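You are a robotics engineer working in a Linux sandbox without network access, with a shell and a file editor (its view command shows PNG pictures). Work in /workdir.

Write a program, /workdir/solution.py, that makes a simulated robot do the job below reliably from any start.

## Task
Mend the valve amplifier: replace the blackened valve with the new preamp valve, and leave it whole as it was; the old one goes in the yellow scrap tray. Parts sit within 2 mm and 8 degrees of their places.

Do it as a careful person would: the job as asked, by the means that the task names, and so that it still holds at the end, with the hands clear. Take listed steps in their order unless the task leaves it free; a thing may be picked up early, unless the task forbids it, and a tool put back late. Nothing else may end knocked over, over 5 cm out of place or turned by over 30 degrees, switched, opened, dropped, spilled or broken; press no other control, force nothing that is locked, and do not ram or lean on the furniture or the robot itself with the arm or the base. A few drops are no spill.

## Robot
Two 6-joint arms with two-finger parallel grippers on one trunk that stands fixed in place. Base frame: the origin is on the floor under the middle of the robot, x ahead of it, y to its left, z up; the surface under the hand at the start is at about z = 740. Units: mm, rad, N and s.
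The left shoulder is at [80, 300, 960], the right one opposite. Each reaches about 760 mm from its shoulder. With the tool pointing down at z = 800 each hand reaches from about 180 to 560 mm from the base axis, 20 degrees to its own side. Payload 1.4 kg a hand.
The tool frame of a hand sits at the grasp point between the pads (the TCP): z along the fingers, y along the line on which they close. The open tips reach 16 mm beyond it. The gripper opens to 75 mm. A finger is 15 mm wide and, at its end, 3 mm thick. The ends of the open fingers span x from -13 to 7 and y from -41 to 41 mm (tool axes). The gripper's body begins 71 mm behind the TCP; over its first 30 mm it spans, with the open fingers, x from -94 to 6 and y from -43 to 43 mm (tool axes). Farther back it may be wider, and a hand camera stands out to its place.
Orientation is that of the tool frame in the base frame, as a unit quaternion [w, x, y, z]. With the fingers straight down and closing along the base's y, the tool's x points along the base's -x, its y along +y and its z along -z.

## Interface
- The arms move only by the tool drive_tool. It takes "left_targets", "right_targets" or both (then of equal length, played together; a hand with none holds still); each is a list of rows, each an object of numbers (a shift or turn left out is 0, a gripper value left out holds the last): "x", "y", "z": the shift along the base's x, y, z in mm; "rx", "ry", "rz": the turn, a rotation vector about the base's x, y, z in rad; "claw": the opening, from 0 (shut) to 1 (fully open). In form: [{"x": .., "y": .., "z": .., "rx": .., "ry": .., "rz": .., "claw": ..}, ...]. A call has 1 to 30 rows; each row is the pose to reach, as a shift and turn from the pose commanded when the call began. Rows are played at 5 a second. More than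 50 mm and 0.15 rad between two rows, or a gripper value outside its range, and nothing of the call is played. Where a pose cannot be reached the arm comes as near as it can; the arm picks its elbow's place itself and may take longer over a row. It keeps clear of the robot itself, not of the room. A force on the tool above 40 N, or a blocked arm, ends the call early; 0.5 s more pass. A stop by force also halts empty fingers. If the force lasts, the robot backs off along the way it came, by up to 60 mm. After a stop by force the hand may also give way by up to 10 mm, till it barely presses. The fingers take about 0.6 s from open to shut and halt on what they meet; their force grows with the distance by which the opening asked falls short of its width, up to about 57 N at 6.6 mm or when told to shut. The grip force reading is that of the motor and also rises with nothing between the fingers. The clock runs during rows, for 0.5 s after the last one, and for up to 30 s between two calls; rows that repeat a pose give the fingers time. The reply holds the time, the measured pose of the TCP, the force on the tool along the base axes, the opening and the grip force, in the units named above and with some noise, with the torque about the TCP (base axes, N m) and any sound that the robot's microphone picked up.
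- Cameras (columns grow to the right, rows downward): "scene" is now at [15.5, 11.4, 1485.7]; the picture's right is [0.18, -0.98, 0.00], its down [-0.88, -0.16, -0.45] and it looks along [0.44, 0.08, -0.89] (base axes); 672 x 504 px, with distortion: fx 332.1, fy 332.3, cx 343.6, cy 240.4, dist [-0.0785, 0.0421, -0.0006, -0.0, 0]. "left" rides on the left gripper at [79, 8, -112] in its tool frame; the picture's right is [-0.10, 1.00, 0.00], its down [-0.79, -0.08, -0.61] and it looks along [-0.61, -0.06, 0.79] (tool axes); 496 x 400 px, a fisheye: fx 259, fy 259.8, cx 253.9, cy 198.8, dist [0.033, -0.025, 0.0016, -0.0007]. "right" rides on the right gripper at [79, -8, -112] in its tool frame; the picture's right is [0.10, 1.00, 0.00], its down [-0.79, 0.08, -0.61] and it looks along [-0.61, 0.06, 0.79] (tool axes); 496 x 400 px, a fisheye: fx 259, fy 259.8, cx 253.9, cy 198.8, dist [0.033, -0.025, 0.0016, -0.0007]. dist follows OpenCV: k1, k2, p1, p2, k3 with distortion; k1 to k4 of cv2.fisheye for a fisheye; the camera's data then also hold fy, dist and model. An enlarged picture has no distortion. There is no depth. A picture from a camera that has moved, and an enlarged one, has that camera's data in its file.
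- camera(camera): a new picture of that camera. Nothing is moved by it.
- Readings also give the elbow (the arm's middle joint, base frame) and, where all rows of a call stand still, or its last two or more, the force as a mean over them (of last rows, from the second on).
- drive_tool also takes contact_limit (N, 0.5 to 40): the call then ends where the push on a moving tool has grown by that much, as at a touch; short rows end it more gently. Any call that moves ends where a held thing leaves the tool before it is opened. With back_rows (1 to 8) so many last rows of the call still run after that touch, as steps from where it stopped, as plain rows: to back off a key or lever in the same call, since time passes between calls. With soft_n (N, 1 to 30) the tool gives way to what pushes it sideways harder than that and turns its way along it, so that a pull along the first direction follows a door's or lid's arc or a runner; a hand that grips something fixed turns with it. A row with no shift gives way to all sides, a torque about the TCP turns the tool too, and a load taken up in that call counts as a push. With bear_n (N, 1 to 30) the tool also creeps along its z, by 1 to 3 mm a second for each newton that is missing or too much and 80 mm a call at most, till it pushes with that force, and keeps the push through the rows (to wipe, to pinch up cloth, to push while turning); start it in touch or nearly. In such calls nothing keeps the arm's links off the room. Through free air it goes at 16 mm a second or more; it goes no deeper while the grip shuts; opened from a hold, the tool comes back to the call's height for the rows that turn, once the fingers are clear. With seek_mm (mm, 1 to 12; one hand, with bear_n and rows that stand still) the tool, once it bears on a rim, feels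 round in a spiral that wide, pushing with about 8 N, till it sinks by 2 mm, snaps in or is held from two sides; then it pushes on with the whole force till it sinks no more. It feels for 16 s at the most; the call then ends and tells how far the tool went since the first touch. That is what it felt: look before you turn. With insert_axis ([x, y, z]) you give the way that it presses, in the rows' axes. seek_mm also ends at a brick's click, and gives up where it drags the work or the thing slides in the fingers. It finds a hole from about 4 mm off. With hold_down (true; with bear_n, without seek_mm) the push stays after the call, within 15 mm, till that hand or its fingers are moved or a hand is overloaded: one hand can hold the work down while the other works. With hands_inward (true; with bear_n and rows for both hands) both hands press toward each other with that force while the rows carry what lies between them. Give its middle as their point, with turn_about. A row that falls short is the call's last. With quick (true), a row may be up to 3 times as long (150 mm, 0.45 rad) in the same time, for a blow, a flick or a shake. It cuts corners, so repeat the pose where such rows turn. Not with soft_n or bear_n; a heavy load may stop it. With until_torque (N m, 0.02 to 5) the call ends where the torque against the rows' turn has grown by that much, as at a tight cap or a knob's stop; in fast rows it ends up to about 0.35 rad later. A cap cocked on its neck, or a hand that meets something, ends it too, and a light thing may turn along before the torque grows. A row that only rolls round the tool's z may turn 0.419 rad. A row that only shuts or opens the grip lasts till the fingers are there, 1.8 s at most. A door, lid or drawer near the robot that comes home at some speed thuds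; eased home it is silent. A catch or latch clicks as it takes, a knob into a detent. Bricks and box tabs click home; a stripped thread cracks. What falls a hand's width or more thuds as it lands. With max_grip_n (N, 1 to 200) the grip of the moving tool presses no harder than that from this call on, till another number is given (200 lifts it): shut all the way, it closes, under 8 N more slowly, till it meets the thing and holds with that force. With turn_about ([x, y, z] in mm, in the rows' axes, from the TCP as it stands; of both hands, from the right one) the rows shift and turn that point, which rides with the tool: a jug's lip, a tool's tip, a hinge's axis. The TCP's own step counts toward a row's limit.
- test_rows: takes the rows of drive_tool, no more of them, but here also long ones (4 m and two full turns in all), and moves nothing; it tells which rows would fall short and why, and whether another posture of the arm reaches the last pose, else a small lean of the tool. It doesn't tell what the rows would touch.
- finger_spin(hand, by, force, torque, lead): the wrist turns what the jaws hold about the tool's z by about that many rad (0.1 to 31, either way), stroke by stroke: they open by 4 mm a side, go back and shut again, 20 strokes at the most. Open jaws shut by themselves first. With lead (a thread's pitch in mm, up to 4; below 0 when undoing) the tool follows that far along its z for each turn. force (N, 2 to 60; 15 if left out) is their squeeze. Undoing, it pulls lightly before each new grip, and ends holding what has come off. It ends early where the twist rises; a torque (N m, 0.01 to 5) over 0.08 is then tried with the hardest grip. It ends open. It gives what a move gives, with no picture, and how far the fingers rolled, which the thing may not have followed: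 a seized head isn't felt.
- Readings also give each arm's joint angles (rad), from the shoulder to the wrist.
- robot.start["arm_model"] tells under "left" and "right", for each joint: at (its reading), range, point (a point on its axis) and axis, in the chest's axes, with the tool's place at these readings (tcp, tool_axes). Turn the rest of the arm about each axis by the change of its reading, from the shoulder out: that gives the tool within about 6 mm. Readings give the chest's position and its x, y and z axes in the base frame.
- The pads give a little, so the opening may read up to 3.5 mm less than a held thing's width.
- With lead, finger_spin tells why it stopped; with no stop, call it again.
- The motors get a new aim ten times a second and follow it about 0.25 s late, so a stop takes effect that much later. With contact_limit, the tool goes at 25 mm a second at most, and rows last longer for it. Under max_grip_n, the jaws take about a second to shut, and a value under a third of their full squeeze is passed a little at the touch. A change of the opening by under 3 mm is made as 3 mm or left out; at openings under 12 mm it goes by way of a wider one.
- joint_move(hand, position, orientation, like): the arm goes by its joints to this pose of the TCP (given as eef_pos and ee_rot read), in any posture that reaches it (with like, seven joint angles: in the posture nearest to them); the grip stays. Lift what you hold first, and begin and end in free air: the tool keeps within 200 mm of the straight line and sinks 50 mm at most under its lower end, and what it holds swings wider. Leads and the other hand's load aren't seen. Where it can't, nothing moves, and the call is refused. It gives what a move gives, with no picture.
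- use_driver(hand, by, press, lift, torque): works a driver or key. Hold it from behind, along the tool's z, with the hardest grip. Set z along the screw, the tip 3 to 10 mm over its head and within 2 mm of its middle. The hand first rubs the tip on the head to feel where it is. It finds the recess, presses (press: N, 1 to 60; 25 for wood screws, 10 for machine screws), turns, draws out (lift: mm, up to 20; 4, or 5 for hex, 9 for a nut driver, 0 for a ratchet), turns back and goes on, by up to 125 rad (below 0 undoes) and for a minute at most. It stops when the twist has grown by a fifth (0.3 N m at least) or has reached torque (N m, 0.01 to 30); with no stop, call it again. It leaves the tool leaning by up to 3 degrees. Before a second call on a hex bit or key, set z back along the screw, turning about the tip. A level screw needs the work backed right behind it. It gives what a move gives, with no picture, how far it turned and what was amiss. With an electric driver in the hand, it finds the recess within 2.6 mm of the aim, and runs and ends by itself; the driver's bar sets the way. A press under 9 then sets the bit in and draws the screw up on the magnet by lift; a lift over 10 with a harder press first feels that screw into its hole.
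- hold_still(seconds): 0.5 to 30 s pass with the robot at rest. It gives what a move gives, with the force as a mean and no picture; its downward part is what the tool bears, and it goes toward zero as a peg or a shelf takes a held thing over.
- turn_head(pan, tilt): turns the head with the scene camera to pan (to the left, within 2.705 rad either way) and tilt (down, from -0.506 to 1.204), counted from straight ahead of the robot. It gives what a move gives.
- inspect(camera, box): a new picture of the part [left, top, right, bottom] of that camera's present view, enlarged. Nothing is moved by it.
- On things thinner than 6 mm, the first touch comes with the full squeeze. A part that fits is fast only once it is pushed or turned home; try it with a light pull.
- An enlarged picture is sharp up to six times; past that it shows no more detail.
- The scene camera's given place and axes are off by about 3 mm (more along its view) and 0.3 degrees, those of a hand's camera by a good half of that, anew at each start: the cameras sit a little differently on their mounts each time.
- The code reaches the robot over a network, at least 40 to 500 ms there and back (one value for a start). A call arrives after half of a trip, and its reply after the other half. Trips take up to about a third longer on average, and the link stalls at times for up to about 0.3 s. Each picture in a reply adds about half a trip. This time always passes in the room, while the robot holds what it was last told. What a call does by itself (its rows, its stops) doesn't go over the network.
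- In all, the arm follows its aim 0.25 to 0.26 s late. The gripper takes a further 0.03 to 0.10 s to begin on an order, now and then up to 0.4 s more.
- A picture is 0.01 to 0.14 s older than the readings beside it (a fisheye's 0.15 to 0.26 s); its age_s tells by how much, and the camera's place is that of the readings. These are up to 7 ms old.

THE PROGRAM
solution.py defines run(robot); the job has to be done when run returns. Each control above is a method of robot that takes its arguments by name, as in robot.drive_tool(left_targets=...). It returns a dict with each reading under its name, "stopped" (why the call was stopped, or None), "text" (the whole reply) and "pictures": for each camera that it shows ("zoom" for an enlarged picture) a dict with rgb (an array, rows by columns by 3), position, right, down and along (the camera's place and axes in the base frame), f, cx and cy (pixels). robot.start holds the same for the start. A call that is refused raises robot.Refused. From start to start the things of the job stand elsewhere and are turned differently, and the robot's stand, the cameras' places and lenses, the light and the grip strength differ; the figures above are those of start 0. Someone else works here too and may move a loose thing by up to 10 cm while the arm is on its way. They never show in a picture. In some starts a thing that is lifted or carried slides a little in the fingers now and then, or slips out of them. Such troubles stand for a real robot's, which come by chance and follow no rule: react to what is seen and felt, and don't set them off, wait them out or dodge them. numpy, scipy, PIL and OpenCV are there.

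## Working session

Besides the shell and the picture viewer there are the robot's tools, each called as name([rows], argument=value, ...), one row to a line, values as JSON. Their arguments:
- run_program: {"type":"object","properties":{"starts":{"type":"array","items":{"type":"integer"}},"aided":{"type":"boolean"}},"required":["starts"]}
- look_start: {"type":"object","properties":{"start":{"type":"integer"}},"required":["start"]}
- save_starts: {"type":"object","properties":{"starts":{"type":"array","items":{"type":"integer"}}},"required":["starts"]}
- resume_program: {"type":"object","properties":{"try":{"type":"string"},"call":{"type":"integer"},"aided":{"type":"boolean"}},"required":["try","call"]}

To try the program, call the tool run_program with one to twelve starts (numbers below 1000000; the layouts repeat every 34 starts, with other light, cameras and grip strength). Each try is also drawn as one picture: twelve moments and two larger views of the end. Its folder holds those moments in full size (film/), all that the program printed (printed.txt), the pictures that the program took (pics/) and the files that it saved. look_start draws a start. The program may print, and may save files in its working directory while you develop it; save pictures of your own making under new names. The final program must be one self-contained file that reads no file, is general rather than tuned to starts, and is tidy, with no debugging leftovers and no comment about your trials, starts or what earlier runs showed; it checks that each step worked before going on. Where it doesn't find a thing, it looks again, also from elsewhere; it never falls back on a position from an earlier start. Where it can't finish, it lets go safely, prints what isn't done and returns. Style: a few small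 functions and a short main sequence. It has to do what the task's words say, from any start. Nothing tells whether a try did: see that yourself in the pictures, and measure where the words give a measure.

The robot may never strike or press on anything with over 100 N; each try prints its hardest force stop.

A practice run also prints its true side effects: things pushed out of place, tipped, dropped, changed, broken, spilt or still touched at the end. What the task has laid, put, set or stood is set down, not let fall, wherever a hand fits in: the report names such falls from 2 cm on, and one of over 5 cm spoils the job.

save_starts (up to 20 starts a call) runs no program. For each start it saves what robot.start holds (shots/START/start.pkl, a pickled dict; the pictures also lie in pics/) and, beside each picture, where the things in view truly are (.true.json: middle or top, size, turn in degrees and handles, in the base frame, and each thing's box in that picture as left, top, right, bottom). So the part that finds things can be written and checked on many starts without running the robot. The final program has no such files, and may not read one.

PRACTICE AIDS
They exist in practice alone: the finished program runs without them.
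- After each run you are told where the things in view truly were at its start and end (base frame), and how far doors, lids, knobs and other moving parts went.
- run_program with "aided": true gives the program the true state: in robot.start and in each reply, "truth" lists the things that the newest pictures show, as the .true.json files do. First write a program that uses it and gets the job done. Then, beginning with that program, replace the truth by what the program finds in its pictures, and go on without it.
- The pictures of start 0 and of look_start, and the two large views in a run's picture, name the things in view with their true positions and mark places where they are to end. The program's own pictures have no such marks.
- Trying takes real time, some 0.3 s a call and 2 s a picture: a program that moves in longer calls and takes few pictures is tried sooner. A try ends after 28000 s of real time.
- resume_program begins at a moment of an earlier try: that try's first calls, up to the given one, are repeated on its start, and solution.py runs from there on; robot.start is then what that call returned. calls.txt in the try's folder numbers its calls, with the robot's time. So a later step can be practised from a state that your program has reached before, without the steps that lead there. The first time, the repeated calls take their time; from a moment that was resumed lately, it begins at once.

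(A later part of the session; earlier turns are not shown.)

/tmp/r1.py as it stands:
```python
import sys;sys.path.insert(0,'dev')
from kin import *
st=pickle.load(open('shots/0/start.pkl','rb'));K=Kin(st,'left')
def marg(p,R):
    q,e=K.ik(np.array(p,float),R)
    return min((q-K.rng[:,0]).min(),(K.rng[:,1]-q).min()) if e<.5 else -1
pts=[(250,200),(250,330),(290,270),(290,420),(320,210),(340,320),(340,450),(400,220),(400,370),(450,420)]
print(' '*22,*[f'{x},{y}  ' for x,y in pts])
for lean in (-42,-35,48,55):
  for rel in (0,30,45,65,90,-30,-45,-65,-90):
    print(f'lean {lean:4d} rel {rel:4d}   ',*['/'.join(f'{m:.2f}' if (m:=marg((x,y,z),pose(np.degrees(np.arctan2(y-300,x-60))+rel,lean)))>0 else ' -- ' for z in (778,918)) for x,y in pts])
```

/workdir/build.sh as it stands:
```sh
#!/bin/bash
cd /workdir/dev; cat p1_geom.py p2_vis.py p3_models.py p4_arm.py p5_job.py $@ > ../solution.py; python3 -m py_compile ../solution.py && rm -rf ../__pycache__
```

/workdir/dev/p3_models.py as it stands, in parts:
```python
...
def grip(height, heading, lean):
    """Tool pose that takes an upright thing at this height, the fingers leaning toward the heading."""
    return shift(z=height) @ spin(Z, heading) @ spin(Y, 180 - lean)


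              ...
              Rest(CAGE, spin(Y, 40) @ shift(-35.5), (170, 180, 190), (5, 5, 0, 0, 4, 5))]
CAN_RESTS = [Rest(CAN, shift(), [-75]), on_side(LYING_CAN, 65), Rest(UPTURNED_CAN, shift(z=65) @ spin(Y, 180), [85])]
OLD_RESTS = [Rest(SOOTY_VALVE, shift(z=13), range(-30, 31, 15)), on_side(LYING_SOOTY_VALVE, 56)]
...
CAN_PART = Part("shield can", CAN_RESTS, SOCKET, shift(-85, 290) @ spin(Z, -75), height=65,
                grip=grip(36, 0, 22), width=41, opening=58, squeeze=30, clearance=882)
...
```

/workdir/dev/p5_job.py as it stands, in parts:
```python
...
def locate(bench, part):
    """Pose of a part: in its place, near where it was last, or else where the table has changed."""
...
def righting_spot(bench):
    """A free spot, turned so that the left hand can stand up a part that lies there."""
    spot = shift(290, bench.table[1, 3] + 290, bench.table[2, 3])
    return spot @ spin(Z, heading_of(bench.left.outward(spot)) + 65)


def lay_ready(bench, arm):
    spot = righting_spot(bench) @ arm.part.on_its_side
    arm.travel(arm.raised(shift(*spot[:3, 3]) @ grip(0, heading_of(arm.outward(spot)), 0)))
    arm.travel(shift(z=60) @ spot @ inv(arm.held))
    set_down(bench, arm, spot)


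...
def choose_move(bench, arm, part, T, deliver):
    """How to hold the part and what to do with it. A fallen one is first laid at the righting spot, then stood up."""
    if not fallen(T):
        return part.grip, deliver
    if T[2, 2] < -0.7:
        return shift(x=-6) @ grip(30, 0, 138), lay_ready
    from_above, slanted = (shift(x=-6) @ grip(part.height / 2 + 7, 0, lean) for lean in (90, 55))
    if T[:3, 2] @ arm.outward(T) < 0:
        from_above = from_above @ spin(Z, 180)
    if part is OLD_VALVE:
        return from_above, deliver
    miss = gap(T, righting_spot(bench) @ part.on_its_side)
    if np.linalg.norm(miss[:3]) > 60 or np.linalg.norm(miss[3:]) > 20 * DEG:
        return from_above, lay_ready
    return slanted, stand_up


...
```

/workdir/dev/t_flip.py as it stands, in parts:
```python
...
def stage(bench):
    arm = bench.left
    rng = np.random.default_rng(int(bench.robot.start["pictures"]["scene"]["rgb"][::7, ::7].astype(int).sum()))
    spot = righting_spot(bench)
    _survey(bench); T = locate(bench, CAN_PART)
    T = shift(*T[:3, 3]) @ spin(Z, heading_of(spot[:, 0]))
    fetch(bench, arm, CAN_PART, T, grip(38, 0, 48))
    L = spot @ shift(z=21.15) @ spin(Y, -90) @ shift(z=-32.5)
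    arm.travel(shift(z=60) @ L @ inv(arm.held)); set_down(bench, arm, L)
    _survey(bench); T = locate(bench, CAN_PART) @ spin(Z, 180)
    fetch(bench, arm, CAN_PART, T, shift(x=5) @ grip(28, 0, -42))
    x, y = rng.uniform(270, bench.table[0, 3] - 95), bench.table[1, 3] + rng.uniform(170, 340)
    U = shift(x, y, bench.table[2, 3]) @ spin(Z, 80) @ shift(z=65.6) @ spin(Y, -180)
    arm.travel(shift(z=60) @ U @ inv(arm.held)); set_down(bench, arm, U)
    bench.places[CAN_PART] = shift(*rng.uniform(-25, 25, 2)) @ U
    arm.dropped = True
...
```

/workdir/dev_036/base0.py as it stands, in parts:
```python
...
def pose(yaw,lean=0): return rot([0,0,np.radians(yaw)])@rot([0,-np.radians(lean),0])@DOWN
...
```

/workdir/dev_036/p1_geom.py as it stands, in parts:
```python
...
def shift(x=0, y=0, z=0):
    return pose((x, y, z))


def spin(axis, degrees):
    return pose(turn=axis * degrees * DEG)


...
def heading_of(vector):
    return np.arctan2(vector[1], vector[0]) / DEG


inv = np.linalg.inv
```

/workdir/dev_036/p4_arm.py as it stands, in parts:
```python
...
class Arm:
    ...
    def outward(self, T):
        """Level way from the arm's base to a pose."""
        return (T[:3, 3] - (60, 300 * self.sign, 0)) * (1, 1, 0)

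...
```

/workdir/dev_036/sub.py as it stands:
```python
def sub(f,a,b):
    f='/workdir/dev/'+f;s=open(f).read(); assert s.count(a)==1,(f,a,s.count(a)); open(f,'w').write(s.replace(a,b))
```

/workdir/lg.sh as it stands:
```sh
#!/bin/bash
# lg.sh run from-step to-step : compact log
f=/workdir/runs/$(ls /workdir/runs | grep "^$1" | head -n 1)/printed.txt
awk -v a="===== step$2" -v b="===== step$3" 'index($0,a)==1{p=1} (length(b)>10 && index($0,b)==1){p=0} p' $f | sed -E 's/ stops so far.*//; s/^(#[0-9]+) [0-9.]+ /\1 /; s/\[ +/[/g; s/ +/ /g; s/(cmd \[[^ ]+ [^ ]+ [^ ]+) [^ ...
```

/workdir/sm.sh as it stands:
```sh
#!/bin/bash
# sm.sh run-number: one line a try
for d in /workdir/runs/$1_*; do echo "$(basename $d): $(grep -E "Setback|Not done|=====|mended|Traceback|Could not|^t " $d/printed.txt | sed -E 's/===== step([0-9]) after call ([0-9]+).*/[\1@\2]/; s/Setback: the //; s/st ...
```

```bash
cd /workdir && cat >> /tmp/r1.py <<'EOF'
print()
pts+=[(240,130),(280,100),(300,500)]
print(' '*22,*[f'{x},{y}  ' for x,y in pts])
for hd in (75,85,90,95,-90):
    print(f'lean  -42 abs {hd:4d}   ',*['/'.join(f'{m:.2f}' if (m:=marg((x,y,z),pose(hd,-42)))>0 else ' -- ' for z in (778,950)) for x,y in pts])
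EOF
python3 /tmp/r1.py | tail -6
python3 - <<'EOF'
s=open('/workdir/dev/t_flip.py').read()
s=s.replace("L = spot @ shift(z=21.15) @ spin(Y, -90) @ shift(z=-32.5)","L = spot @ CAN_PART.on_its_side")
s=s.replace("locate(bench, CAN_PART) @ spin(Z, 180)","locate(bench, CAN_PART)").replace("shift(x=5) @ grip(28, 0, -42)","shift(x=-6) @ grip(30, 0, 138)").replace("spin(Y, -180)","spin(Y, 180)")
s=s.replace("spin(Z, heading_of(spot[:, 0]))","spin(Z, heading_of(arm.outward(T)) + 60)")
open('/workdir/dev/t_flip.py','w').write(s)
EOF
```

```text
                       250,200   250,330   290,270   290,420   320,210   340,320   340,450   400,220   400,370   450,420   240,130   280,100   300,500  
lean  -42 abs   75    0.63/0.30 0.64/0.03 0.75/0.13 0.33/ --  0.87/0.26 0.52/ --  0.13/ --  0.64/0.13 0.22/ --   -- / --  0.50/0.53 0.53/0.53 0.04/ -- 
lean  -42 abs   85    0.50/0.39 0.74/0.09 0.81/0.22 0.42/ --  0.80/0.39 0.65/0.10 0.24/ --  0.83/0.30 0.38/ --  0.02/ --  0.35/0.42 0.29/0.29 0.13/ -- 
lean  -42 abs   90    0.43/0.43 0.79/0.12 0.75/0.27 0.47/ --  0.72/0.46 0.73/0.15 0.30/ --  0.74/0.39 0.47/ --  0.14/ --  0.27/0.30 0.16/0.16 0.18/ -- 
lean  -42 abs   95    0.36/0.48 0.75/0.15 0.68/0.32 0.52/ --  0.65/0.53 0.81/0.22 0.37/ --  0.63/0.49 0.56/0.05 0.26/ --  0.16/0.16 0.03/0.03 0.24/ -- 
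lean  -42 abs  -90    0.57/ --  0.61/0.23 0.75/0.13 0.55/0.55 0.53/ --  0.87/0.26 0.46/0.46 0.43/ --  0.77/0.36 0.57/0.43 0.36/ --  0.21/ --  0.18/0.18
```

```bash
cd /workdir && python3 - <<'EOF'
exec(open('dev/sub.py').read())
sub('p5_job.py','''        return shift(x=-6) @ grip(30, 0, 138), lay_ready
''','''        sideways = shift(*T[:3, 3]) @ spin(Z, heading_of(arm.outward(T)) + 90) @ shift(x=6) @ grip(-30, 0, -42)
        return inv(T) @ sideways, lay_ready
''')
sub('p5_job.py','''    spot = righting_spot(bench) @ arm.part.on_its_side
''','''    """Lay the held part at the righting spot with the hand above it."""
    spot = righting_spot(bench) @ arm.part.on_its_side @ spin(Z, -heading_of(inv(arm.held)[:, 2]))
''')
sub('p3_models.py','spin(Y, 180), [85])]','spin(Y, 180), [0])]')
EOF
./build.sh pz_debug.py t_flip.py
```

```text
(no output)
```

run_program(starts=[150,149,147,151], aided=true)

```text
start 150: the program ran to its end; ended at 403 s after 226 calls; force stops 0; side effects: none; picture: runs/039_start150/film.png
truly, at the start (base frame, mm): valve cage middle [427.0, 30.0, 861.0], turned -90.0 degrees; preamp valve middle [477.0, 279.0, 784.0], turned -87.0 degrees; power valve middle [427.0, 30.0, 833.0], turned -90.0 degrees; rectifier valve middle [427.0, -40.0, 829.0], turned -90.0 degrees; shield can middle [427.0, 100.0, 835.0], turned -90.0 degrees; yellow scrap tray top [488.0, -266.0, 744.0], turned -91.0 degrees; valve stand middle [477.0, 279.0, 752.0], turned -87.0 degrees; yellow scrap tray middle [488.0, -266.0, 755.0], turned -91.0 degrees; valve amplifier middle [450.0, 30.0, 800.0], turned -90.0 degrees
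truly, at the end (base frame, mm): valve cage middle [294.0, -139.0, 799.0], turned -90.0 degrees; preamp valve middle [477.0, 279.0, 784.0], turned -87.0 degrees; power valve middle [427.0, 30.0, 833.0], turned -90.0 degrees; rectifier valve middle [427.0, -40.0, 829.0], turned -90.0 degrees; shield can middle [328.0, 225.0, 760.0], turned 84.0 degrees; blackened valve middle [427.0, 100.0, 824.0], turned -90.0 degrees; yellow scrap tray top [488.0, -266.0, 744.0], turned -91.0 degrees; valve stand middle [477.0, 279.0, 752.0], turned -87.0 degrees; yellow scrap tray middle [488.0, -266.0, 755.0], turned -91.0 degrees

start 149: the program ran to its end; ended at 548 s after 296 calls; force stops 0; side effects: none; picture: runs/039_start149/film.png
truly, at the start (base frame, mm): valve cage middle [377.0, 80.0, 861.0], turned -90.0 degrees; preamp valve middle [430.0, 310.0, 784.0], turned -90.0 degrees; power valve middle [377.0, 80.0, 833.0], turned -90.0 degrees; rectifier valve middle [377.0, 10.0, 829.0], turned -90.0 degrees; shield can middle [377.0, 150.0, 835.0], turned -90.0 degrees; yellow scrap tray top [435.0, -201.0, 744.0], turned -89.0 degrees; valve stand middle [430.0, 310.0, 752.0], turned -90.0 degrees; yellow scrap tray middle [435.0, -201.0, 755.0], turned -89.0 degrees; valve amplifier middle [400.0, 80.0, 800.0], turned -90.0 degrees; leaflet middle [644.0, -23.0, 873.0], turned -80.0 degrees
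truly, at the end (base frame, mm): valve cage middle [243.0, -89.0, 799.0], turned -90.0 degrees; preamp valve middle [430.0, 310.0, 784.0], turned -90.0 degrees; power valve middle [377.0, 80.0, 833.0], turned -90.0 degrees; rectifier valve middle [377.0, 10.0, 829.0], turned -90.0 degrees; shield can middle [377.0, 150.0, 835.0], turned -29.0 degrees; blackened valve middle [377.0, 150.0, 824.0], turned -90.0 degrees; yellow scrap tray top [435.0, -201.0, 744.0], turned -89.0 degrees; valve stand middle [430.0, 310.0, 752.0], turned -90.0 degrees; yellow scrap tray middle [435.0, -201.0, 755.0], turned -89.0 degrees; valve amplifier middle [400.0, 80.0, 800.0], turned -90.0 degrees

start 147: the program ran to its end; ended at 640 s after 324 calls; force stops 0; side effects: none; picture: runs/039_start147/film.png
truly, at the start (base frame, mm): valve cage middle [477.0, 80.0, 861.0], turned -90.0 degrees; preamp valve middle [524.0, 309.0, 784.0], turned -86.0 degrees; power valve middle [477.0, 80.0, 833.0], turned -90.0 degrees; rectifier valve middle [477.0, 10.0, 829.0], turned -90.0 degrees; shield can middle [477.0, 150.0, 835.0], turned -90.0 degrees; yellow scrap tray top [570.0, -213.0, 744.0], turned -106.0 degrees; valve stand middle [524.0, 309.0, 752.0], turned -86.0 degrees; yellow scrap tray middle [570.0, -213.0, 755.0], turned -106.0 degrees; valve amplifier middle [500.0, 80.0, 800.0], turned -90.0 degrees; leaflet middle [740.0, 139.0, 873.0], turned -98.0 degrees
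truly, at the end (base frame, mm): valve cage middle [345.0, -90.0, 799.0], turned -90.0 degrees; preamp valve middle [524.0, 309.0, 784.0], turned -86.0 degrees; power valve middle [477.0, 80.0, 833.0], turned -90.0 degrees; rectifier valve middle [477.0, 10.0, 829.0], turned -90.0 degrees; shield can middle [477.0, 150.0, 835.0], turned -70.0 degrees; blackened valve middle [477.0, 150.0, 824.0], turned -90.0 degrees; yellow scrap tray top [570.0, -213.0, 744.0], turned -106.0 degrees; valve stand middle [524.0, 309.0, 752.0], turned -86.0 degrees; yellow scrap tray middle [570.0, -213.0, 755.0], turned -106.0 degrees

start 151: the program ran to its end; ended at 602 s after 315 calls; force stops 0; side effects: none; picture: runs/039_start151/film.png
truly, at the start (base frame, mm): valve cage middle [377.0, 130.0, 861.0], turned -90.0 degrees; preamp valve middle [423.0, 379.0, 784.0], turned -102.0 degrees; power valve middle [377.0, 130.0, 833.0], turned -90.0 degrees; rectifier valve middle [377.0, 60.0, 829.0], turned -90.0 degrees; shield can middle [377.0, 200.0, 835.0], turned -90.0 degrees; yellow scrap tray top [467.0, -150.0, 744.0], turned -115.0 degrees; valve stand middle [423.0, 379.0, 752.0], turned -102.0 degrees; valve amplifier middle [400.0, 130.0, 800.0], turned -90.0 degrees; yellow scrap tray middle [467.0, -150.0, 755.0], turned -115.0 degrees; leaflet middle [674.0, 203.0, 873.0], turned -84.0 degrees
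truly, at the end (base frame, mm): valve cage middle [246.0, -43.0, 799.0], turned -90.0 degrees; preamp valve middle [423.0, 379.0, 784.0], turned -102.0 degrees; power valve middle [377.0, 130.0, 833.0], turned -90.0 degrees; rectifier valve middle [377.0, 60.0, 829.0], turned -90.0 degrees; shield can middle [377.0, 200.0, 835.0], turned -46.0 degrees; blackened valve middle [377.0, 200.0, 824.0], turned -90.0 degrees; yellow scrap tray top [467.0, -150.0, 744.0], turned -115.0 degrees; valve stand middle [423.0, 379.0, 752.0], turned -102.0 degrees; valve amplifier middle [400.0, 130.0, 800.0], turned -90.0 degrees; yellow scrap tray middle [467.0, -150.0, 755.0], turned -115.0 degrees
```

```bash
cd /workdir && ./sm.sh 039; grep -h STAGING runs/039*/printed.txt; for r in 149 147 151; do echo == $r; ./lg.sh 039_start$r 2 | grep -E "truth shield|best<(see|look)|Setback|reach|STOP|heard" | sed -E 's/ d \[[^]]*\]//' | cut -c1-120 | head -24; done; echo == 150;  ./lg.sh 039_start150 2 | grep -E "truth shield|best<(see|loc)|Setback|reach|STOP|heard" | sed -E 's/ d \[[^]]*\]//' | cut -c1-130 | head -40
```

```text
039_start147: [0@0] [1@51] [2@170] The amplifier is mended. t None cpu 44 
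039_start149: [0@0] [1@46] [2@158] The amplifier is mended. t None cpu 44 
039_start150: [0@0] [1@48] shield can slipped out of the left hand. Not done: press the shield can back on. t 402.9 cpu 79 
039_start151: [0@0] [1@48] [2@169] The amplifier is mended. t None cpu 44 
STAGING FAILED the shield can slipped out of the left hand
== 149
 truth shield [283, 340, 773] 218 180
 fit51 best<look_for<locate [281.4 341.9 811.4 -0.1 180. 0. ] share 0.99 n 141
 fit53 best<see<fetch [279.8 341.2 813. -0. 180. -0.2] share 0.81 n 111
 fit55 best<see<fetch [279.9 341.3 812.5 -0. 179.9 -0.2] share 0.86 n 109
 truth shield [293, 375, 760] 171 90
 fit57 best<look_for<locate [288.6 348.8 761.8 -62.5 73.1 63.1] share 0.82 n 179
 fit59 best<see<fetch [284.7 345.1 764.8 -62. 73.6 62.6] share 0.79 n 85
 fit63 best<see<fetch [285.5 344.1 765.2 -62. 72.9 63.2] share 0.76 n 82
 truth shield [286, 377, 773] -8 0
 fit65 best<look_for<locate [284.8 379.8 747.2 0. 0. -75.2] share 0.77 n 75
 fit67 best<see<fetch [284.7 382.5 742.4 -0.2 -0.4 -75.3] share 0.96 n 58
 fit69 best<see<fetch [285.8 380.7 742.5 -0.4 -0.8 -75.3] share 0.96 n 58
 truth shield [284, 378, 912] -8 0
 fit74 best<see_load<carry<put_in_place [284. 381.7 881.7 -0.7 -1.4 -74.7] share 0.71 n 121
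 truth shield [371, 161, 914] 61 5
 fit77 best<see_load<carry<put_in_place [368.5 165.3 888.6 5.1 1. 0. ] share 0.51 n 150
 truth shield [377, 148, 902] 62 0
 fit80 best<see_load<seat<put_in_place [375.1 149.3 876.5 0.1 -0.1 0.4] share 0.49 n 155
#288 l press<seat<put_in_place [375.3 151.3 843.2] cmd [0. 0. -2.5] short [0.4 0.2 -0.9] F [-3.4 0.5 18.9] w 42.8 26.9 h
 truth shield [377, 150, 835] 61 0
== 147
#171 l move<rise<travel<park<survey [376.3 359. 889.7] cmd [0. 0. 128.9] short [1.2 0.9 60.3] F [0.6 0.1 -1.2] w 58.3 0.
 truth shield [380, 349, 773] 215 180
 fit56 best<look_for<locate [377.3 350.6 805.1 -1.6 180. 0. ] share 0.84 n 127
 fit58 best<see<fetch [375.8 349.6 808.3 1.5 -180. 0.3] share 0.92 n 116
 fit60 best<see<fetch [376. 349.7 808.7 -1.5 179.9 -0.3] share 0.98 n 118
 truth shield [295, 367, 760] 262 90
 fit62 best<look_for<locate [289.7 338.2 756.1 -63.7 73. 63.7] share 0.82 n 178
 fit64 best<see<fetch [285.9 334.7 758.1 -63.9 72.9 64. ] share 0.72 n 85
 fit66 best<see<fetch [285.2 335. 760. -63.8 72.8 64.2] share 0.71 n 83
 truth shield [302, 363, 773] -54 0
 fit68 best<look_for<locate [298.8 362.8 742.1 0. 0. -74.6] share 0.77 n 75
 fit70 best<see<fetch [301.8 366.6 738.2 0.2 -0. -74.8] share 0.96 n 58
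 fit72 best<see<fetch [301.8 366.8 739.6 -0.3 -0.3 -74.9] share 0.95 n 57
 truth shield [303, 363, 914] -54 1
 fit77 best<see_load<carry<put_in_place [303.8 364.7 881.1 -1. -1.2 -74.1] share 0.65 n 114
 truth shield [474, 139, 921] 20 1
 fit80 best<see_load<carry<put_in_place [472.4 139.4 890.3 -1.2 -0.1 0.3] share 0.52 n 139
 truth shield [477, 148, 901] 20 0
 fit83 best<see_load<seat<put_in_place [475.2 148.7 870.8 0. -0.2 0.1] share 0.48 n 133
#316 l press<seat<put_in_place [473. 150.7 836.4] cmd [0. 0. -2.5] short [0.4 -0.2 -1.1] F [-3.1 0. 16.9] w 42.8 28.3 he
 truth shield [477, 150, 835] 20 0
== 151
#170 l move<rise<travel<park<survey [284.2 442.7 889.2] cmd [0. 0. 143.7] short [0.3 0.4 60.8] F [0.8 1.3 -1.9] w 58.3 0
 truth shield [289, 432, 773] 259 180
 fit51 best<look_for<locate [297.7 435.9 791.3 -1.1 180. 0. ] share 0.98 n 137
 fit55 best<see<fetch [280.2 436.6 787.8 0.5 -179.1 -0.4] share 0.98 n 122
 fit59 best<see<fetch [279.4 437. 786.8 0.5 -179.9 -1. ] share 0.98 n 119
 truth shield [291, 428, 760] -88 90
 fit61 best<look_for<locate [303.5 402.2 741.5 -71.1 68.1 71.3] share 0.80 n 180
#220 l move<travel<fetch [298.9 439.6 948. ] cmd [31. 21. -50.6] short [2.9 2. 2.] F [0.2 -1.2 0.4] w 68.0 0.0 left hand
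 fit65 best<see<fetch [285.6 400. 736.7 -70.3 69.6 73.7] share 0.74 n 87
 fit69 best<see<fetch [284.5 400.8 736.9 -68.9 69. 74. ] share 0.74 n 80
 truth shield [290, 423, 773] -44 0
 fit71 best<look_for<locate [298.6 426.1 727.8 0. 0. -74.9] share 0.75 n 75
 fit75 best<see<fetch [296.5 429.8 727.3 0.3 -0.3 -74.8] share 0.96 n 57
 fit79 best<see<fetch [296.4 429.4 727.6 0.3 -0.4 -74.8] share 0.95 n 57
 truth shield [291, 422, 927] -43 0
 fit84 best<see_load<carry<put_in_place [297.3 426.8 882.4 -0.2 -0.7 -75. ] share 0.86 n 141
 truth shield [375, 204, 927] 43 2
 fit87 best<see_load<carry<put_in_place [383.4 207.8 882.8 2.1 0.2 -0.9] share 0.56 n 131
 truth shield [376, 199, 903] 43 1
 fit90 best<see_load<seat<put_in_place [384.5 202. 858. -0. 0.3 -0.6] share 0.49 n 141
#307 l press<seat<put_in_place [387.9 199.1 822.3] cmd [0. 0. -2.5] short [0.6 -0.5 -1.2] F [-7.2 2.7 20.1] w 40.0 27.0 
 truth shield [377, 200, 835] 44 0
== 150
```

```bash
cd /workdir && ls && cat build.sh && wc -l dev/p*.py && cat dev/p5_job.py
```

```text
build.sh
dev
dev_007
dev_016
dev_022
dev_025
dev_036
lg.sh
pics
resume.sh
runs
shots
sm.sh
solution.py
start0
summ.py
#!/bin/bash
cd /workdir/dev; cat p1_geom.py p2_vis.py p3_models.py p4_arm.py p5_job.py $@ > ../solution.py; python3 -m py_compile ../solution.py && rm -rf ../__pycache__
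   65 dev/p1_geom.py
  245 dev/p2_vis.py
  120 dev/p3_models.py
  143 dev/p4_arm.py
  449 dev/p5_job.py
   12 dev/plot.py
   30 dev/py_drop.py
  111 dev/pz_debug.py
 1175 total


# ---------------------------------------------------------------- looking

class Bench:
    """What is known of the things on the table."""

    def __init__(self, robot):
        self.robot, self.places, self.fitted = robot, {}, {CAGE_PART, CAN_PART, OLD_VALVE}
        self.left, self.right = Arm(robot, "left", self.places), Arm(robot, "right", self.places)
        self.amp = self.wide = self.before = None
        self.setbacks = 0

    def close_up(self, at, size):
        return enlarged(self.robot, "scene", self.wide, at, size)

    @property
    def table(self):
        """The amplifier's frame, let down to the table."""
        return self.amp @ shift(z=-DECK_HEIGHT)

    def around(self):
        """The solids that hide or back a part in a picture."""
        return ROBOT_PLATE + placed(CHASSIS + DECK, self.amp)

    def amplifier(self):
        """The model of the amplifier with what is on it now."""
        if CAGE_PART in self.fitted:
            return CHASSIS + CAGE
        on_socket = [part.model for part in (CAN_PART, OLD_VALVE, NEW_VALVE) if part in self.fitted] + [COLLAR]
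        return CHASSIS + DECK + placed(on_socket[0], SOCKET)

    def changes(self):
        """Middles of the patches of the table that look different since the part in work was last seen."""
        grid = apply(self.table, np.mgrid[-260:260:3, -450:500:3, 18:19][..., 0].transpose(1, 2, 0))
        then, now = (np.log(gaussian_filter(view.colours(view.project(grid)), (1, 1, 0)) + 12)
                     for view in (self.before, self.wide))
        changed = np.linalg.norm(now - then - 0.7 * (now - then).mean(-1, keepdims=True), axis=-1) > 0.1
        patches, count = label(cv2.morphologyEx(changed.astype(np.uint8), cv2.MORPH_OPEN, np.ones((4, 4))))
        largest = sorted((grid[patches == i + 1] for i in range(count)), key=len, reverse=True)
        return [patch.mean(0) for patch in largest[:5] if len(patch) > 50]


def sure(found, name, least=0.5):
    if found.share < least:
        raise Trouble(f"the {name} is not to be seen where it was looked for")
    return found.pose


def survey(bench):
    """Clear the view and find the amplifier; after a setback the head looks from another side."""
    bench.left.park()
    bench.right.park()
    bench.robot.turn_head(pan=(0.05, 0.25, -0.15)[bench.setbacks % 3], tilt=1.04)
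    bench.wide = View(bench.robot.camera(camera="scene")["pictures"]["scene"])
    for model in (CHASSIS + CAGE, CHASSIS + DECK)[::1 if CAGE_PART in bench.fitted else -1]:
        if bench.amp is None or bench.setbacks:
            rough = find(bench.wide, model, shift(430, 30, 802), 200, range(-30, 31, 6)).pose
        else:
            rough = bench.amp
        found = fit(bench.close_up(apply(rough, (20, 0, 20)), 380), model, rough, (3, 3, 2, 0, 0, 1))
        if found.share > 0.55:
            break
    bench.amp = sure(found, "amplifier")


def find_on_table(bench, name, model, y, turns):
    """Pose of a thing beside the amplifier, or failing that anywhere about it."""
    found = find(bench.wide, model, bench.table @ shift(55, y), 190, turns)
    return sure(found if found.share >= 0.5 else find(bench.wide, model, bench.table, 500, turns), name)


def find_tray(bench):
    return find_on_table(bench, "scrap tray", TRAY, -270, range(-90, 90, 10))


def find_stand(bench):
    """The stand is square: of its sides the one most to the front is taken, after a setback the next one."""
    stand = find_on_table(bench, "valve stand", STAND, 260, range(-45, 45, 10))
    sides = sorted((stand @ spin(Z, turn) for turn in range(0, 360, 90)), key=lambda T: -T[0, 0])
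    return sides[bench.setbacks % 2]


def look_for(bench, part, spot, seats, around):
    """The best fit of the part near this spot: in one of its seats, or standing or lying on the table or the deck."""
    reach, spacing = (150, 4) if part is CAGE_PART else (45, 2)
    x, y, _ = apply(inv(bench.amp), spot)
    view = bench.close_up(apply(bench.amp, (x, y, -20)), 320 + 2 * reach)
    for seat in seats:
        if np.linalg.norm((seat[:3, 3] - spot)[:2]) < reach:
            found = fit(view, part.model, seat, (2, 2, 2, 1, 1, 5), around, spacing=spacing)
            if found.share > 0.55 and np.linalg.norm(gap(seat, found.pose)[:3]) < 5:
                return found
    levels = [-DECK_HEIGHT, 0] if -130 < x < 160 and abs(y) < 190 else [-DECK_HEIGHT]
    return best(find(view, model, bench.amp @ shift(x, y, level), reach, turns, spread, around, spacing, rest)
                for level in levels for model, rest, turns, spread in part.rests)


def locate(bench, part):
    """Pose of a part: in its place, near where it was last, or else where the table has changed."""
    seats, around = [bench.amp @ part.home], bench.around()
    if part in bench.fitted:
        return seats[0]
    if part is OLD_VALVE:
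        around += placed(TRAY_INSIDE, find_tray(bench))
    if part is NEW_VALVE:
        stand = find_stand(bench)
        seats, around = [stand @ IN_STAND, *seats], around + placed(STAND, stand @ shift(z=-2))
    if part not in bench.places:
        return seats[0]
    found = look_for(bench, part, apply(bench.places[part], (0, 0, part.height / 2)), seats, around)
    if found.share < 0.55:
        found = best([found, *(look_for(bench, part, spot, seats, around) for spot in bench.changes())])
    return sure(found, part.name, 0.4)


def fallen(T):
    return T[2, 2] < 0.9


def see(bench, arm, name, model, T):
    """Pose of a thing before the hand, which is expected at T. Without a model it is fast on the amplifier."""
    view = arm.look()
    anchored = arm.anchor(view, bench.amplifier(), bench.amp)
    if model:
        spread = np.hypot(arm.doubt, (4, 4, 0, 0, 0, 3))
        found = best(fit(view, model, T, spread, bench.around() + arm.hand() + backdrop, arm.tool[:3, 3], 3)
                     for backdrop in ([], OFF_THE_MAT))
        return sure(found, name, 0.25 if fallen(T) else 0.55)
    if not anchored:
        raise Trouble(f"the {arm.side} hand's camera does not make out the amplifier")
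    return T


def dot_turn(view, T):
    """The turn from where the valve's white dot is supposed to be to where it is seen."""
    turns = np.arange(-180, 180, 2)
    out = -np.stack([np.cos(turns * DEG), np.sin(turns * DEG), 0 * turns], -1)
    points = apply(T, 15.7 * out + 10.5 * Z)
    facing = (unit(view.eye - points) * (out @ T[:3, :3].T)).sum(1) > 0.25
    white = gaussian_filter1d(view.colours(view.project(points)) @ (-0.5, 0, 1) * facing, 3)
    if white.max() < 4:
        raise Trouble("the new valve's dot is not on this side")
    return spin(Z, turns[white.argmax()])


def see_load(bench, arm):
    """Measure anew how the held part sits in the fingers, where it may have slid down or tipped."""
    part = arm.part
    if part is CAGE_PART:
        view, spacing = bench.close_up(apply(arm.load, (0, 0, 40)), 360), 4
    else:
        view, spacing = arm.look(), 1.5
        arm.anchor(view, bench.amplifier(), bench.amp)
        if part is NEW_VALVE:
            view = arm.look(apply(arm.load, (0, 0, 22)), 110)
    around, tool = bench.around() + arm.hand(), arm.tool
    found = fit(view, part.model, arm.load, (3, 3, 3, 2.5, 2.5, 3), around, tool[:3, 3], spacing)
    slid = best(fit(view, part.model, shift(z=-drop) @ tool @ spin(Y, tip) @ inv(part.grip), (6, 6, 6, 4, 4, 3),
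                    around, tool[:3, 3], spacing) for drop in (0, 12, 24) for tip in (-20, -10, 0, 10, 20))
    if slid.share * slid.count > 1.25 * found.share * found.count:
        found = slid
    if found.share > 0.35:
        arm.held = inv(tool) @ found.pose
    return found.share > 0.35


# ---------------------------------------------------------------- handling

def model_at(bench, part, T):
    """What a hand's camera is to look for: none for a part that is fast, the new valve together with its stand."""
    if part in bench.fitted:
        return None
    if part is NEW_VALVE:
        stand = inv(T) @ find_stand(bench)
        if np.linalg.norm(stand[:3, 3]) < 30:
            return VALVE + placed(STAND, stand)
    return part.rest_like(T).model


def fetch(bench, arm, part, T, hold):
    """Grip the part at pose T with the tool at `hold` on it, looking as the hand comes nearer, and lift it."""
    model, heights = model_at(bench, part, T), np.array([60, 25]) + 7 * (bench.setbacks % 3)
    if part in bench.fitted and part in VANTAGE:
        arm.travel(T @ VANTAGE[part], part.opening)
        see(bench, arm, part.name, model, T)
        heights[0] -= 14
    arm.travel(shift(z=heights[0]) @ T @ hold, part.opening + 10 * (part not in bench.fitted))
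    for above in heights:
        arm.settle(shift(z=above) @ T @ hold, 5)
        T = see(bench, arm, part.name, model, T)
        if part is NEW_VALVE and not fallen(T):
            turn = dot_turn(arm.wide, T)
            T, model = T @ turn, placed(model, inv(turn))
        arm.settle(shift(z=above) @ T @ hold, 3)
    if fallen(T):
        lower(arm, T @ hold, beyond=-1.5)
        ease_off(arm)
    else:
        arm.settle(T @ hold, 1.5)
    arm.set_opening(0, max_grip_n=part.squeeze)
    if abs(arm.width - part.width) > 4:
        arm.set_opening(part.opening)
        raise Trouble(f"the fingers did not close on the {part.name}")
    arm.part, arm.held, start = part, inv(arm.tool) @ T, arm.tool
    bench.fitted.discard(part)
    for z in (8, 16, 30):
        arm.move(shift(z=z) @ start, 4)


def carry(bench, arm, goal, stages):
    """Take the held part up, across and down to these heights over its goal, minding how it sits in the fingers."""
    arm.rise()
    see_load(bench, arm)
    arm.travel(arm.raised(goal @ inv(arm.held)))
    for above in stages:
        see_load(bench, arm)
        arm.settle(shift(z=above) @ goal @ inv(arm.held), 2.5)


def lower(arm, goal, beyond=12):
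    """Let the hand down to the goal and beyond it in short steps, until it bears; gives the height that is left."""
    free = 12
    for _ in range(40):
        before = arm.tool[2, 3]
        step = 0.4 * gap(arm.tool, goal)
        step[2] = -3
        arm.drive(step, 2)
        if arm.push > free + 5 or arm.tool[2, 3] < goal[2, 3] - beyond:
            break
        if before - arm.tool[2, 3] > 2.2:
            free = min(12, arm.push + 1)
    return arm.tool[2, 3] - goal[2, 3]


def ease_off(arm):
    if arm.push > 6:
        arm.drive(np.r_[0, 0, arm.push / 2.5, 0, 0, 0], 3)


def press(arm):
    """Push the held part down until it is heard to snap home."""
    for _ in range(12):
        if arm.snapped or arm.push > 34:
            break
        arm.drive(np.r_[0, 0, -2.5, 0, 0, 0], 2, rest=2)
    return arm.snapped


def seat(bench, arm, above):
    """Bring the held part down into its place; where it catches, lift it a little, look and aim anew."""
    goal = bench.amp @ arm.part.home
    for tries in range(10):
        aim = goal @ spin(Z, 137 * tries) @ shift(0.25 * tries) @ spin(Z, -137 * tries + 0.5 * tries * (-1) ** tries)
        if not see_load(bench, arm):
            raise Trouble(f"the {arm.part.name} is not to be made out in the hand")
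        arm.settle(shift(z=above) @ aim @ inv(arm.held), 1.3)
        arm.snapped = False
        left = lower(arm, aim @ inv(arm.held))
        if left < 4 and arm.part is CAGE_PART:
            return let_go(arm)
        if left < 4 and press(arm):
            bench.fitted.add(arm.part)
            return let_go(arm)
        above = max(left, 0) + 8
        arm.settle(shift(z=above) @ aim @ inv(arm.held), 3, 4)
    raise Trouble(f"the {arm.part.name} does not go home")


def let_go(arm):
    ease_off(arm)
    opening, arm.part, arm.dropped = arm.part.opening, None, False
    arm.set_opening(opening)
    arm.move(shift(z=60) @ arm.tool, 10)


def set_down(bench, arm, spot):
    """Let the held part down on the table. Where it bears early, look whether it has slid in the fingers."""
    arm.settle(shift(z=24) @ spot @ inv(arm.held), 4)
    if lower(arm, spot @ inv(arm.held)) > 16:
        see_load(bench, arm)
        if arm.load[2, 3] > spot[2, 3] + 14:
            raise Trouble(f"the {arm.part.name} bears on something above the table")
    let_go(arm)


# ---------------------------------------------------------------- a part that has fallen over

def righting_spot(bench):
    """A free spot, turned so that the left hand can stand up a part that lies there."""
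    spot = shift(290, bench.table[1, 3] + 290, bench.table[2, 3])
    return spot @ spin(Z, heading_of(bench.left.outward(spot)) + 65)


def lay_ready(bench, arm):
    """Lay the held part at the righting spot with the hand above it."""
    spot = righting_spot(bench) @ arm.part.on_its_side @ spin(Z, -heading_of(inv(arm.held)[:, 2]))
    arm.travel(arm.raised(shift(*spot[:3, 3]) @ grip(0, heading_of(arm.outward(spot)), 0)))
    arm.travel(shift(z=60) @ spot @ inv(arm.held))
    set_down(bench, arm, spot)


def stand_up(bench, arm):
    arm.travel(shift(z=60) @ righting_spot(bench) @ inv(arm.held))
    set_down(bench, arm, righting_spot(bench))


def tip_up(bench, arm, T):
    """Stand the cage up with the shut fingers. One that leans is pushed back by its top; of one that lies, the upper
    wall is pressed near the open foot and drawn over the edge on the table."""
    rest = CAGE_PART.rest_like(T)
    leans = rest.model is CAGE
    spot = (0, -75, 92) if leans else (-35.5, 20, (4, 7, 11)[bench.setbacks % 3])

    def fingertips(above):
        return shift(*apply(T, spot)) @ spin(Z, heading_of(-T[:3, 2])) @ grip(above, 0, -5)

    arm.travel(fingertips(90), opening=0)
    for above in (90, 45):
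        arm.settle(fingertips(above), 4)
        T = see(bench, arm, "cage", rest.model, T)
    arm.settle(fingertips(30), 2)
    if leans:
        arm.move(fingertips(26) @ shift(-45), 5)
    elif abs(lower(arm, fingertips(20))) < 8:
        for ahead, up, rows in ((0, (arm.push - 26) / 1.8, 2), (45, -3, 6), (55, -28, 3)):
            arm.drive(np.r_[-ahead * T[:2, 2], up, 0, 0, 0], rows)
    survey(bench)
    if fallen(locate(bench, CAGE_PART)):
        raise Trouble("the fallen cage has not come up")


def choose_move(bench, arm, part, T, deliver):
    """How to hold the part and what to do with it. A fallen one is first laid at the righting spot, then stood up."""
    if not fallen(T):
        return part.grip, deliver
    if T[2, 2] < -0.7:
        sideways = shift(*T[:3, 3]) @ spin(Z, heading_of(arm.outward(T)) + 90) @ shift(x=6) @ grip(-30, 0, -42)
        return inv(T) @ sideways, lay_ready
    from_above, slanted = (shift(x=-6) @ grip(part.height / 2 + 7, 0, lean) for lean in (90, 55))
    if T[:3, 2] @ arm.outward(T) < 0:
        from_above = from_above @ spin(Z, 180)
    if part is OLD_VALVE:
        return from_above, deliver
    miss = gap(T, righting_spot(bench) @ part.on_its_side)
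    if np.linalg.norm(miss[:3]) > 60 or np.linalg.norm(miss[3:]) > 20 * DEG:
        return from_above, lay_ready
    return slanted, stand_up


# ---------------------------------------------------------------- the job

def put_aside(bench, arm):
    spot = bench.table @ arm.part.aside
    carry(bench, arm, spot, (70, 24))
    set_down(bench, arm, spot)


def is_aside(bench, part, T):
    return apart(T, bench.table @ part.aside) < 25


def scrap(bench, arm):
    """Touch the valve down in the tray, then draw it along in a loose grip till it lies."""
    if bench.setbacks:
        survey(bench)
    tray = find_tray(bench)
    arm.rise()
    arm.move(shift(*tray[:3, 3]) @ grip(210, 10, 25))
    arm.move(shift(*tray[:3, 3]) @ grip(120, 10, 15))
    middle = shift(*see(bench, arm, "scrap tray", TRAY, tray)[:3, 3]) @ spin(Z, 10)
    arm.settle(middle @ grip(62, 0, 15), 4)
    arm.set_opening(0, max_grip_n=8)
    for x, z in ((0, 52), (8, 44), (15, 35), (19, 27)):
        arm.move(middle @ shift(x) @ grip(z, 0, 15), 4)
    let_go(arm)


def is_in_tray(bench, part, T):
    return (np.abs(apply(inv(find_tray(bench)) @ T, (0, 0, part.height / 2))) < (45, 65, 40)).all()


def put_in_place(bench, arm):
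    *stages, last = {NEW_VALVE: (24, 20), CAN_PART: (68, 66), CAGE_PART: (92, 40, 20)}[arm.part]
    carry(bench, arm, bench.amp @ arm.part.home, stages)
    seat(bench, arm, last)


def is_in_place(bench, part, T):
    return part in bench.fitted or part is CAGE_PART and apart(T, bench.amp) < 4


JOB = [("take the cage off", CAGE_PART, put_aside, is_aside),
       ("take the shield can off", CAN_PART, put_aside, is_aside),
       ("put the blackened valve in the scrap tray", OLD_VALVE, scrap, is_in_tray),
       ("press the new valve into its socket", NEW_VALVE, put_in_place, is_in_place),
       ("press the shield can back on", CAN_PART, put_in_place, is_in_place),
       ("put the cage back on", CAGE_PART, put_in_place, is_in_place)]


def complete(bench, part, deliver, is_done):
    """Look, fetch and deliver until the part is seen where it was set down to stay."""
    arm, move, bench.setbacks = bench.right if part is OLD_VALVE else bench.left, deliver, 0
    for _ in range(12):
        try:
            if not arm.part:
                survey(bench)
                T, bench.before = locate(bench, part), bench.wide
                if not arm.dropped and is_done(bench, part, T):
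                    return True
                if part is CAGE_PART and fallen(T):
                    tip_up(bench, bench.right, T)
                    continue
                hold, move = choose_move(bench, arm, part, T, deliver)
                fetch(bench, arm, part, T, hold)
            move(bench, arm)
        except (Trouble, bench.robot.Refused) as trouble:
            print(f"Setback: {trouble}.")
            bench.setbacks += 1
            if bench.setbacks > 5:
                break
    return False


def stand_down(bench):
    """Set down what is still held and clear the hands."""
    for arm in (bench.left, bench.right):
        try:
            if arm.part:
                rest = arm.part.rest_like(arm.load).pose
                if fallen(arm.load):
                    rest = spin(Z, heading_of(inv(arm.part.aside) @ arm.load[:, 1]) - 90) @ rest
                down = bench.table @ arm.part.aside @ rest @ inv(arm.held)
                arm.travel(shift(z=45) @ down)
                lower(arm, down)
                let_go(arm)
            arm.park()
        except (Trouble, bench.robot.Refused) as trouble:
            print(f"Could not clear the {arm.side} hand: {trouble}.")


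def run(robot):
    bench = Bench(robot)
    for number, (_, part, deliver, is_done) in enumerate(JOB):
        if not complete(bench, part, deliver, is_done):
            stand_down(bench)
            print("Not done: " + "; ".join(step[0] for step in JOB[number:]) + ".")
            return
    print("The amplifier is mended.")
```

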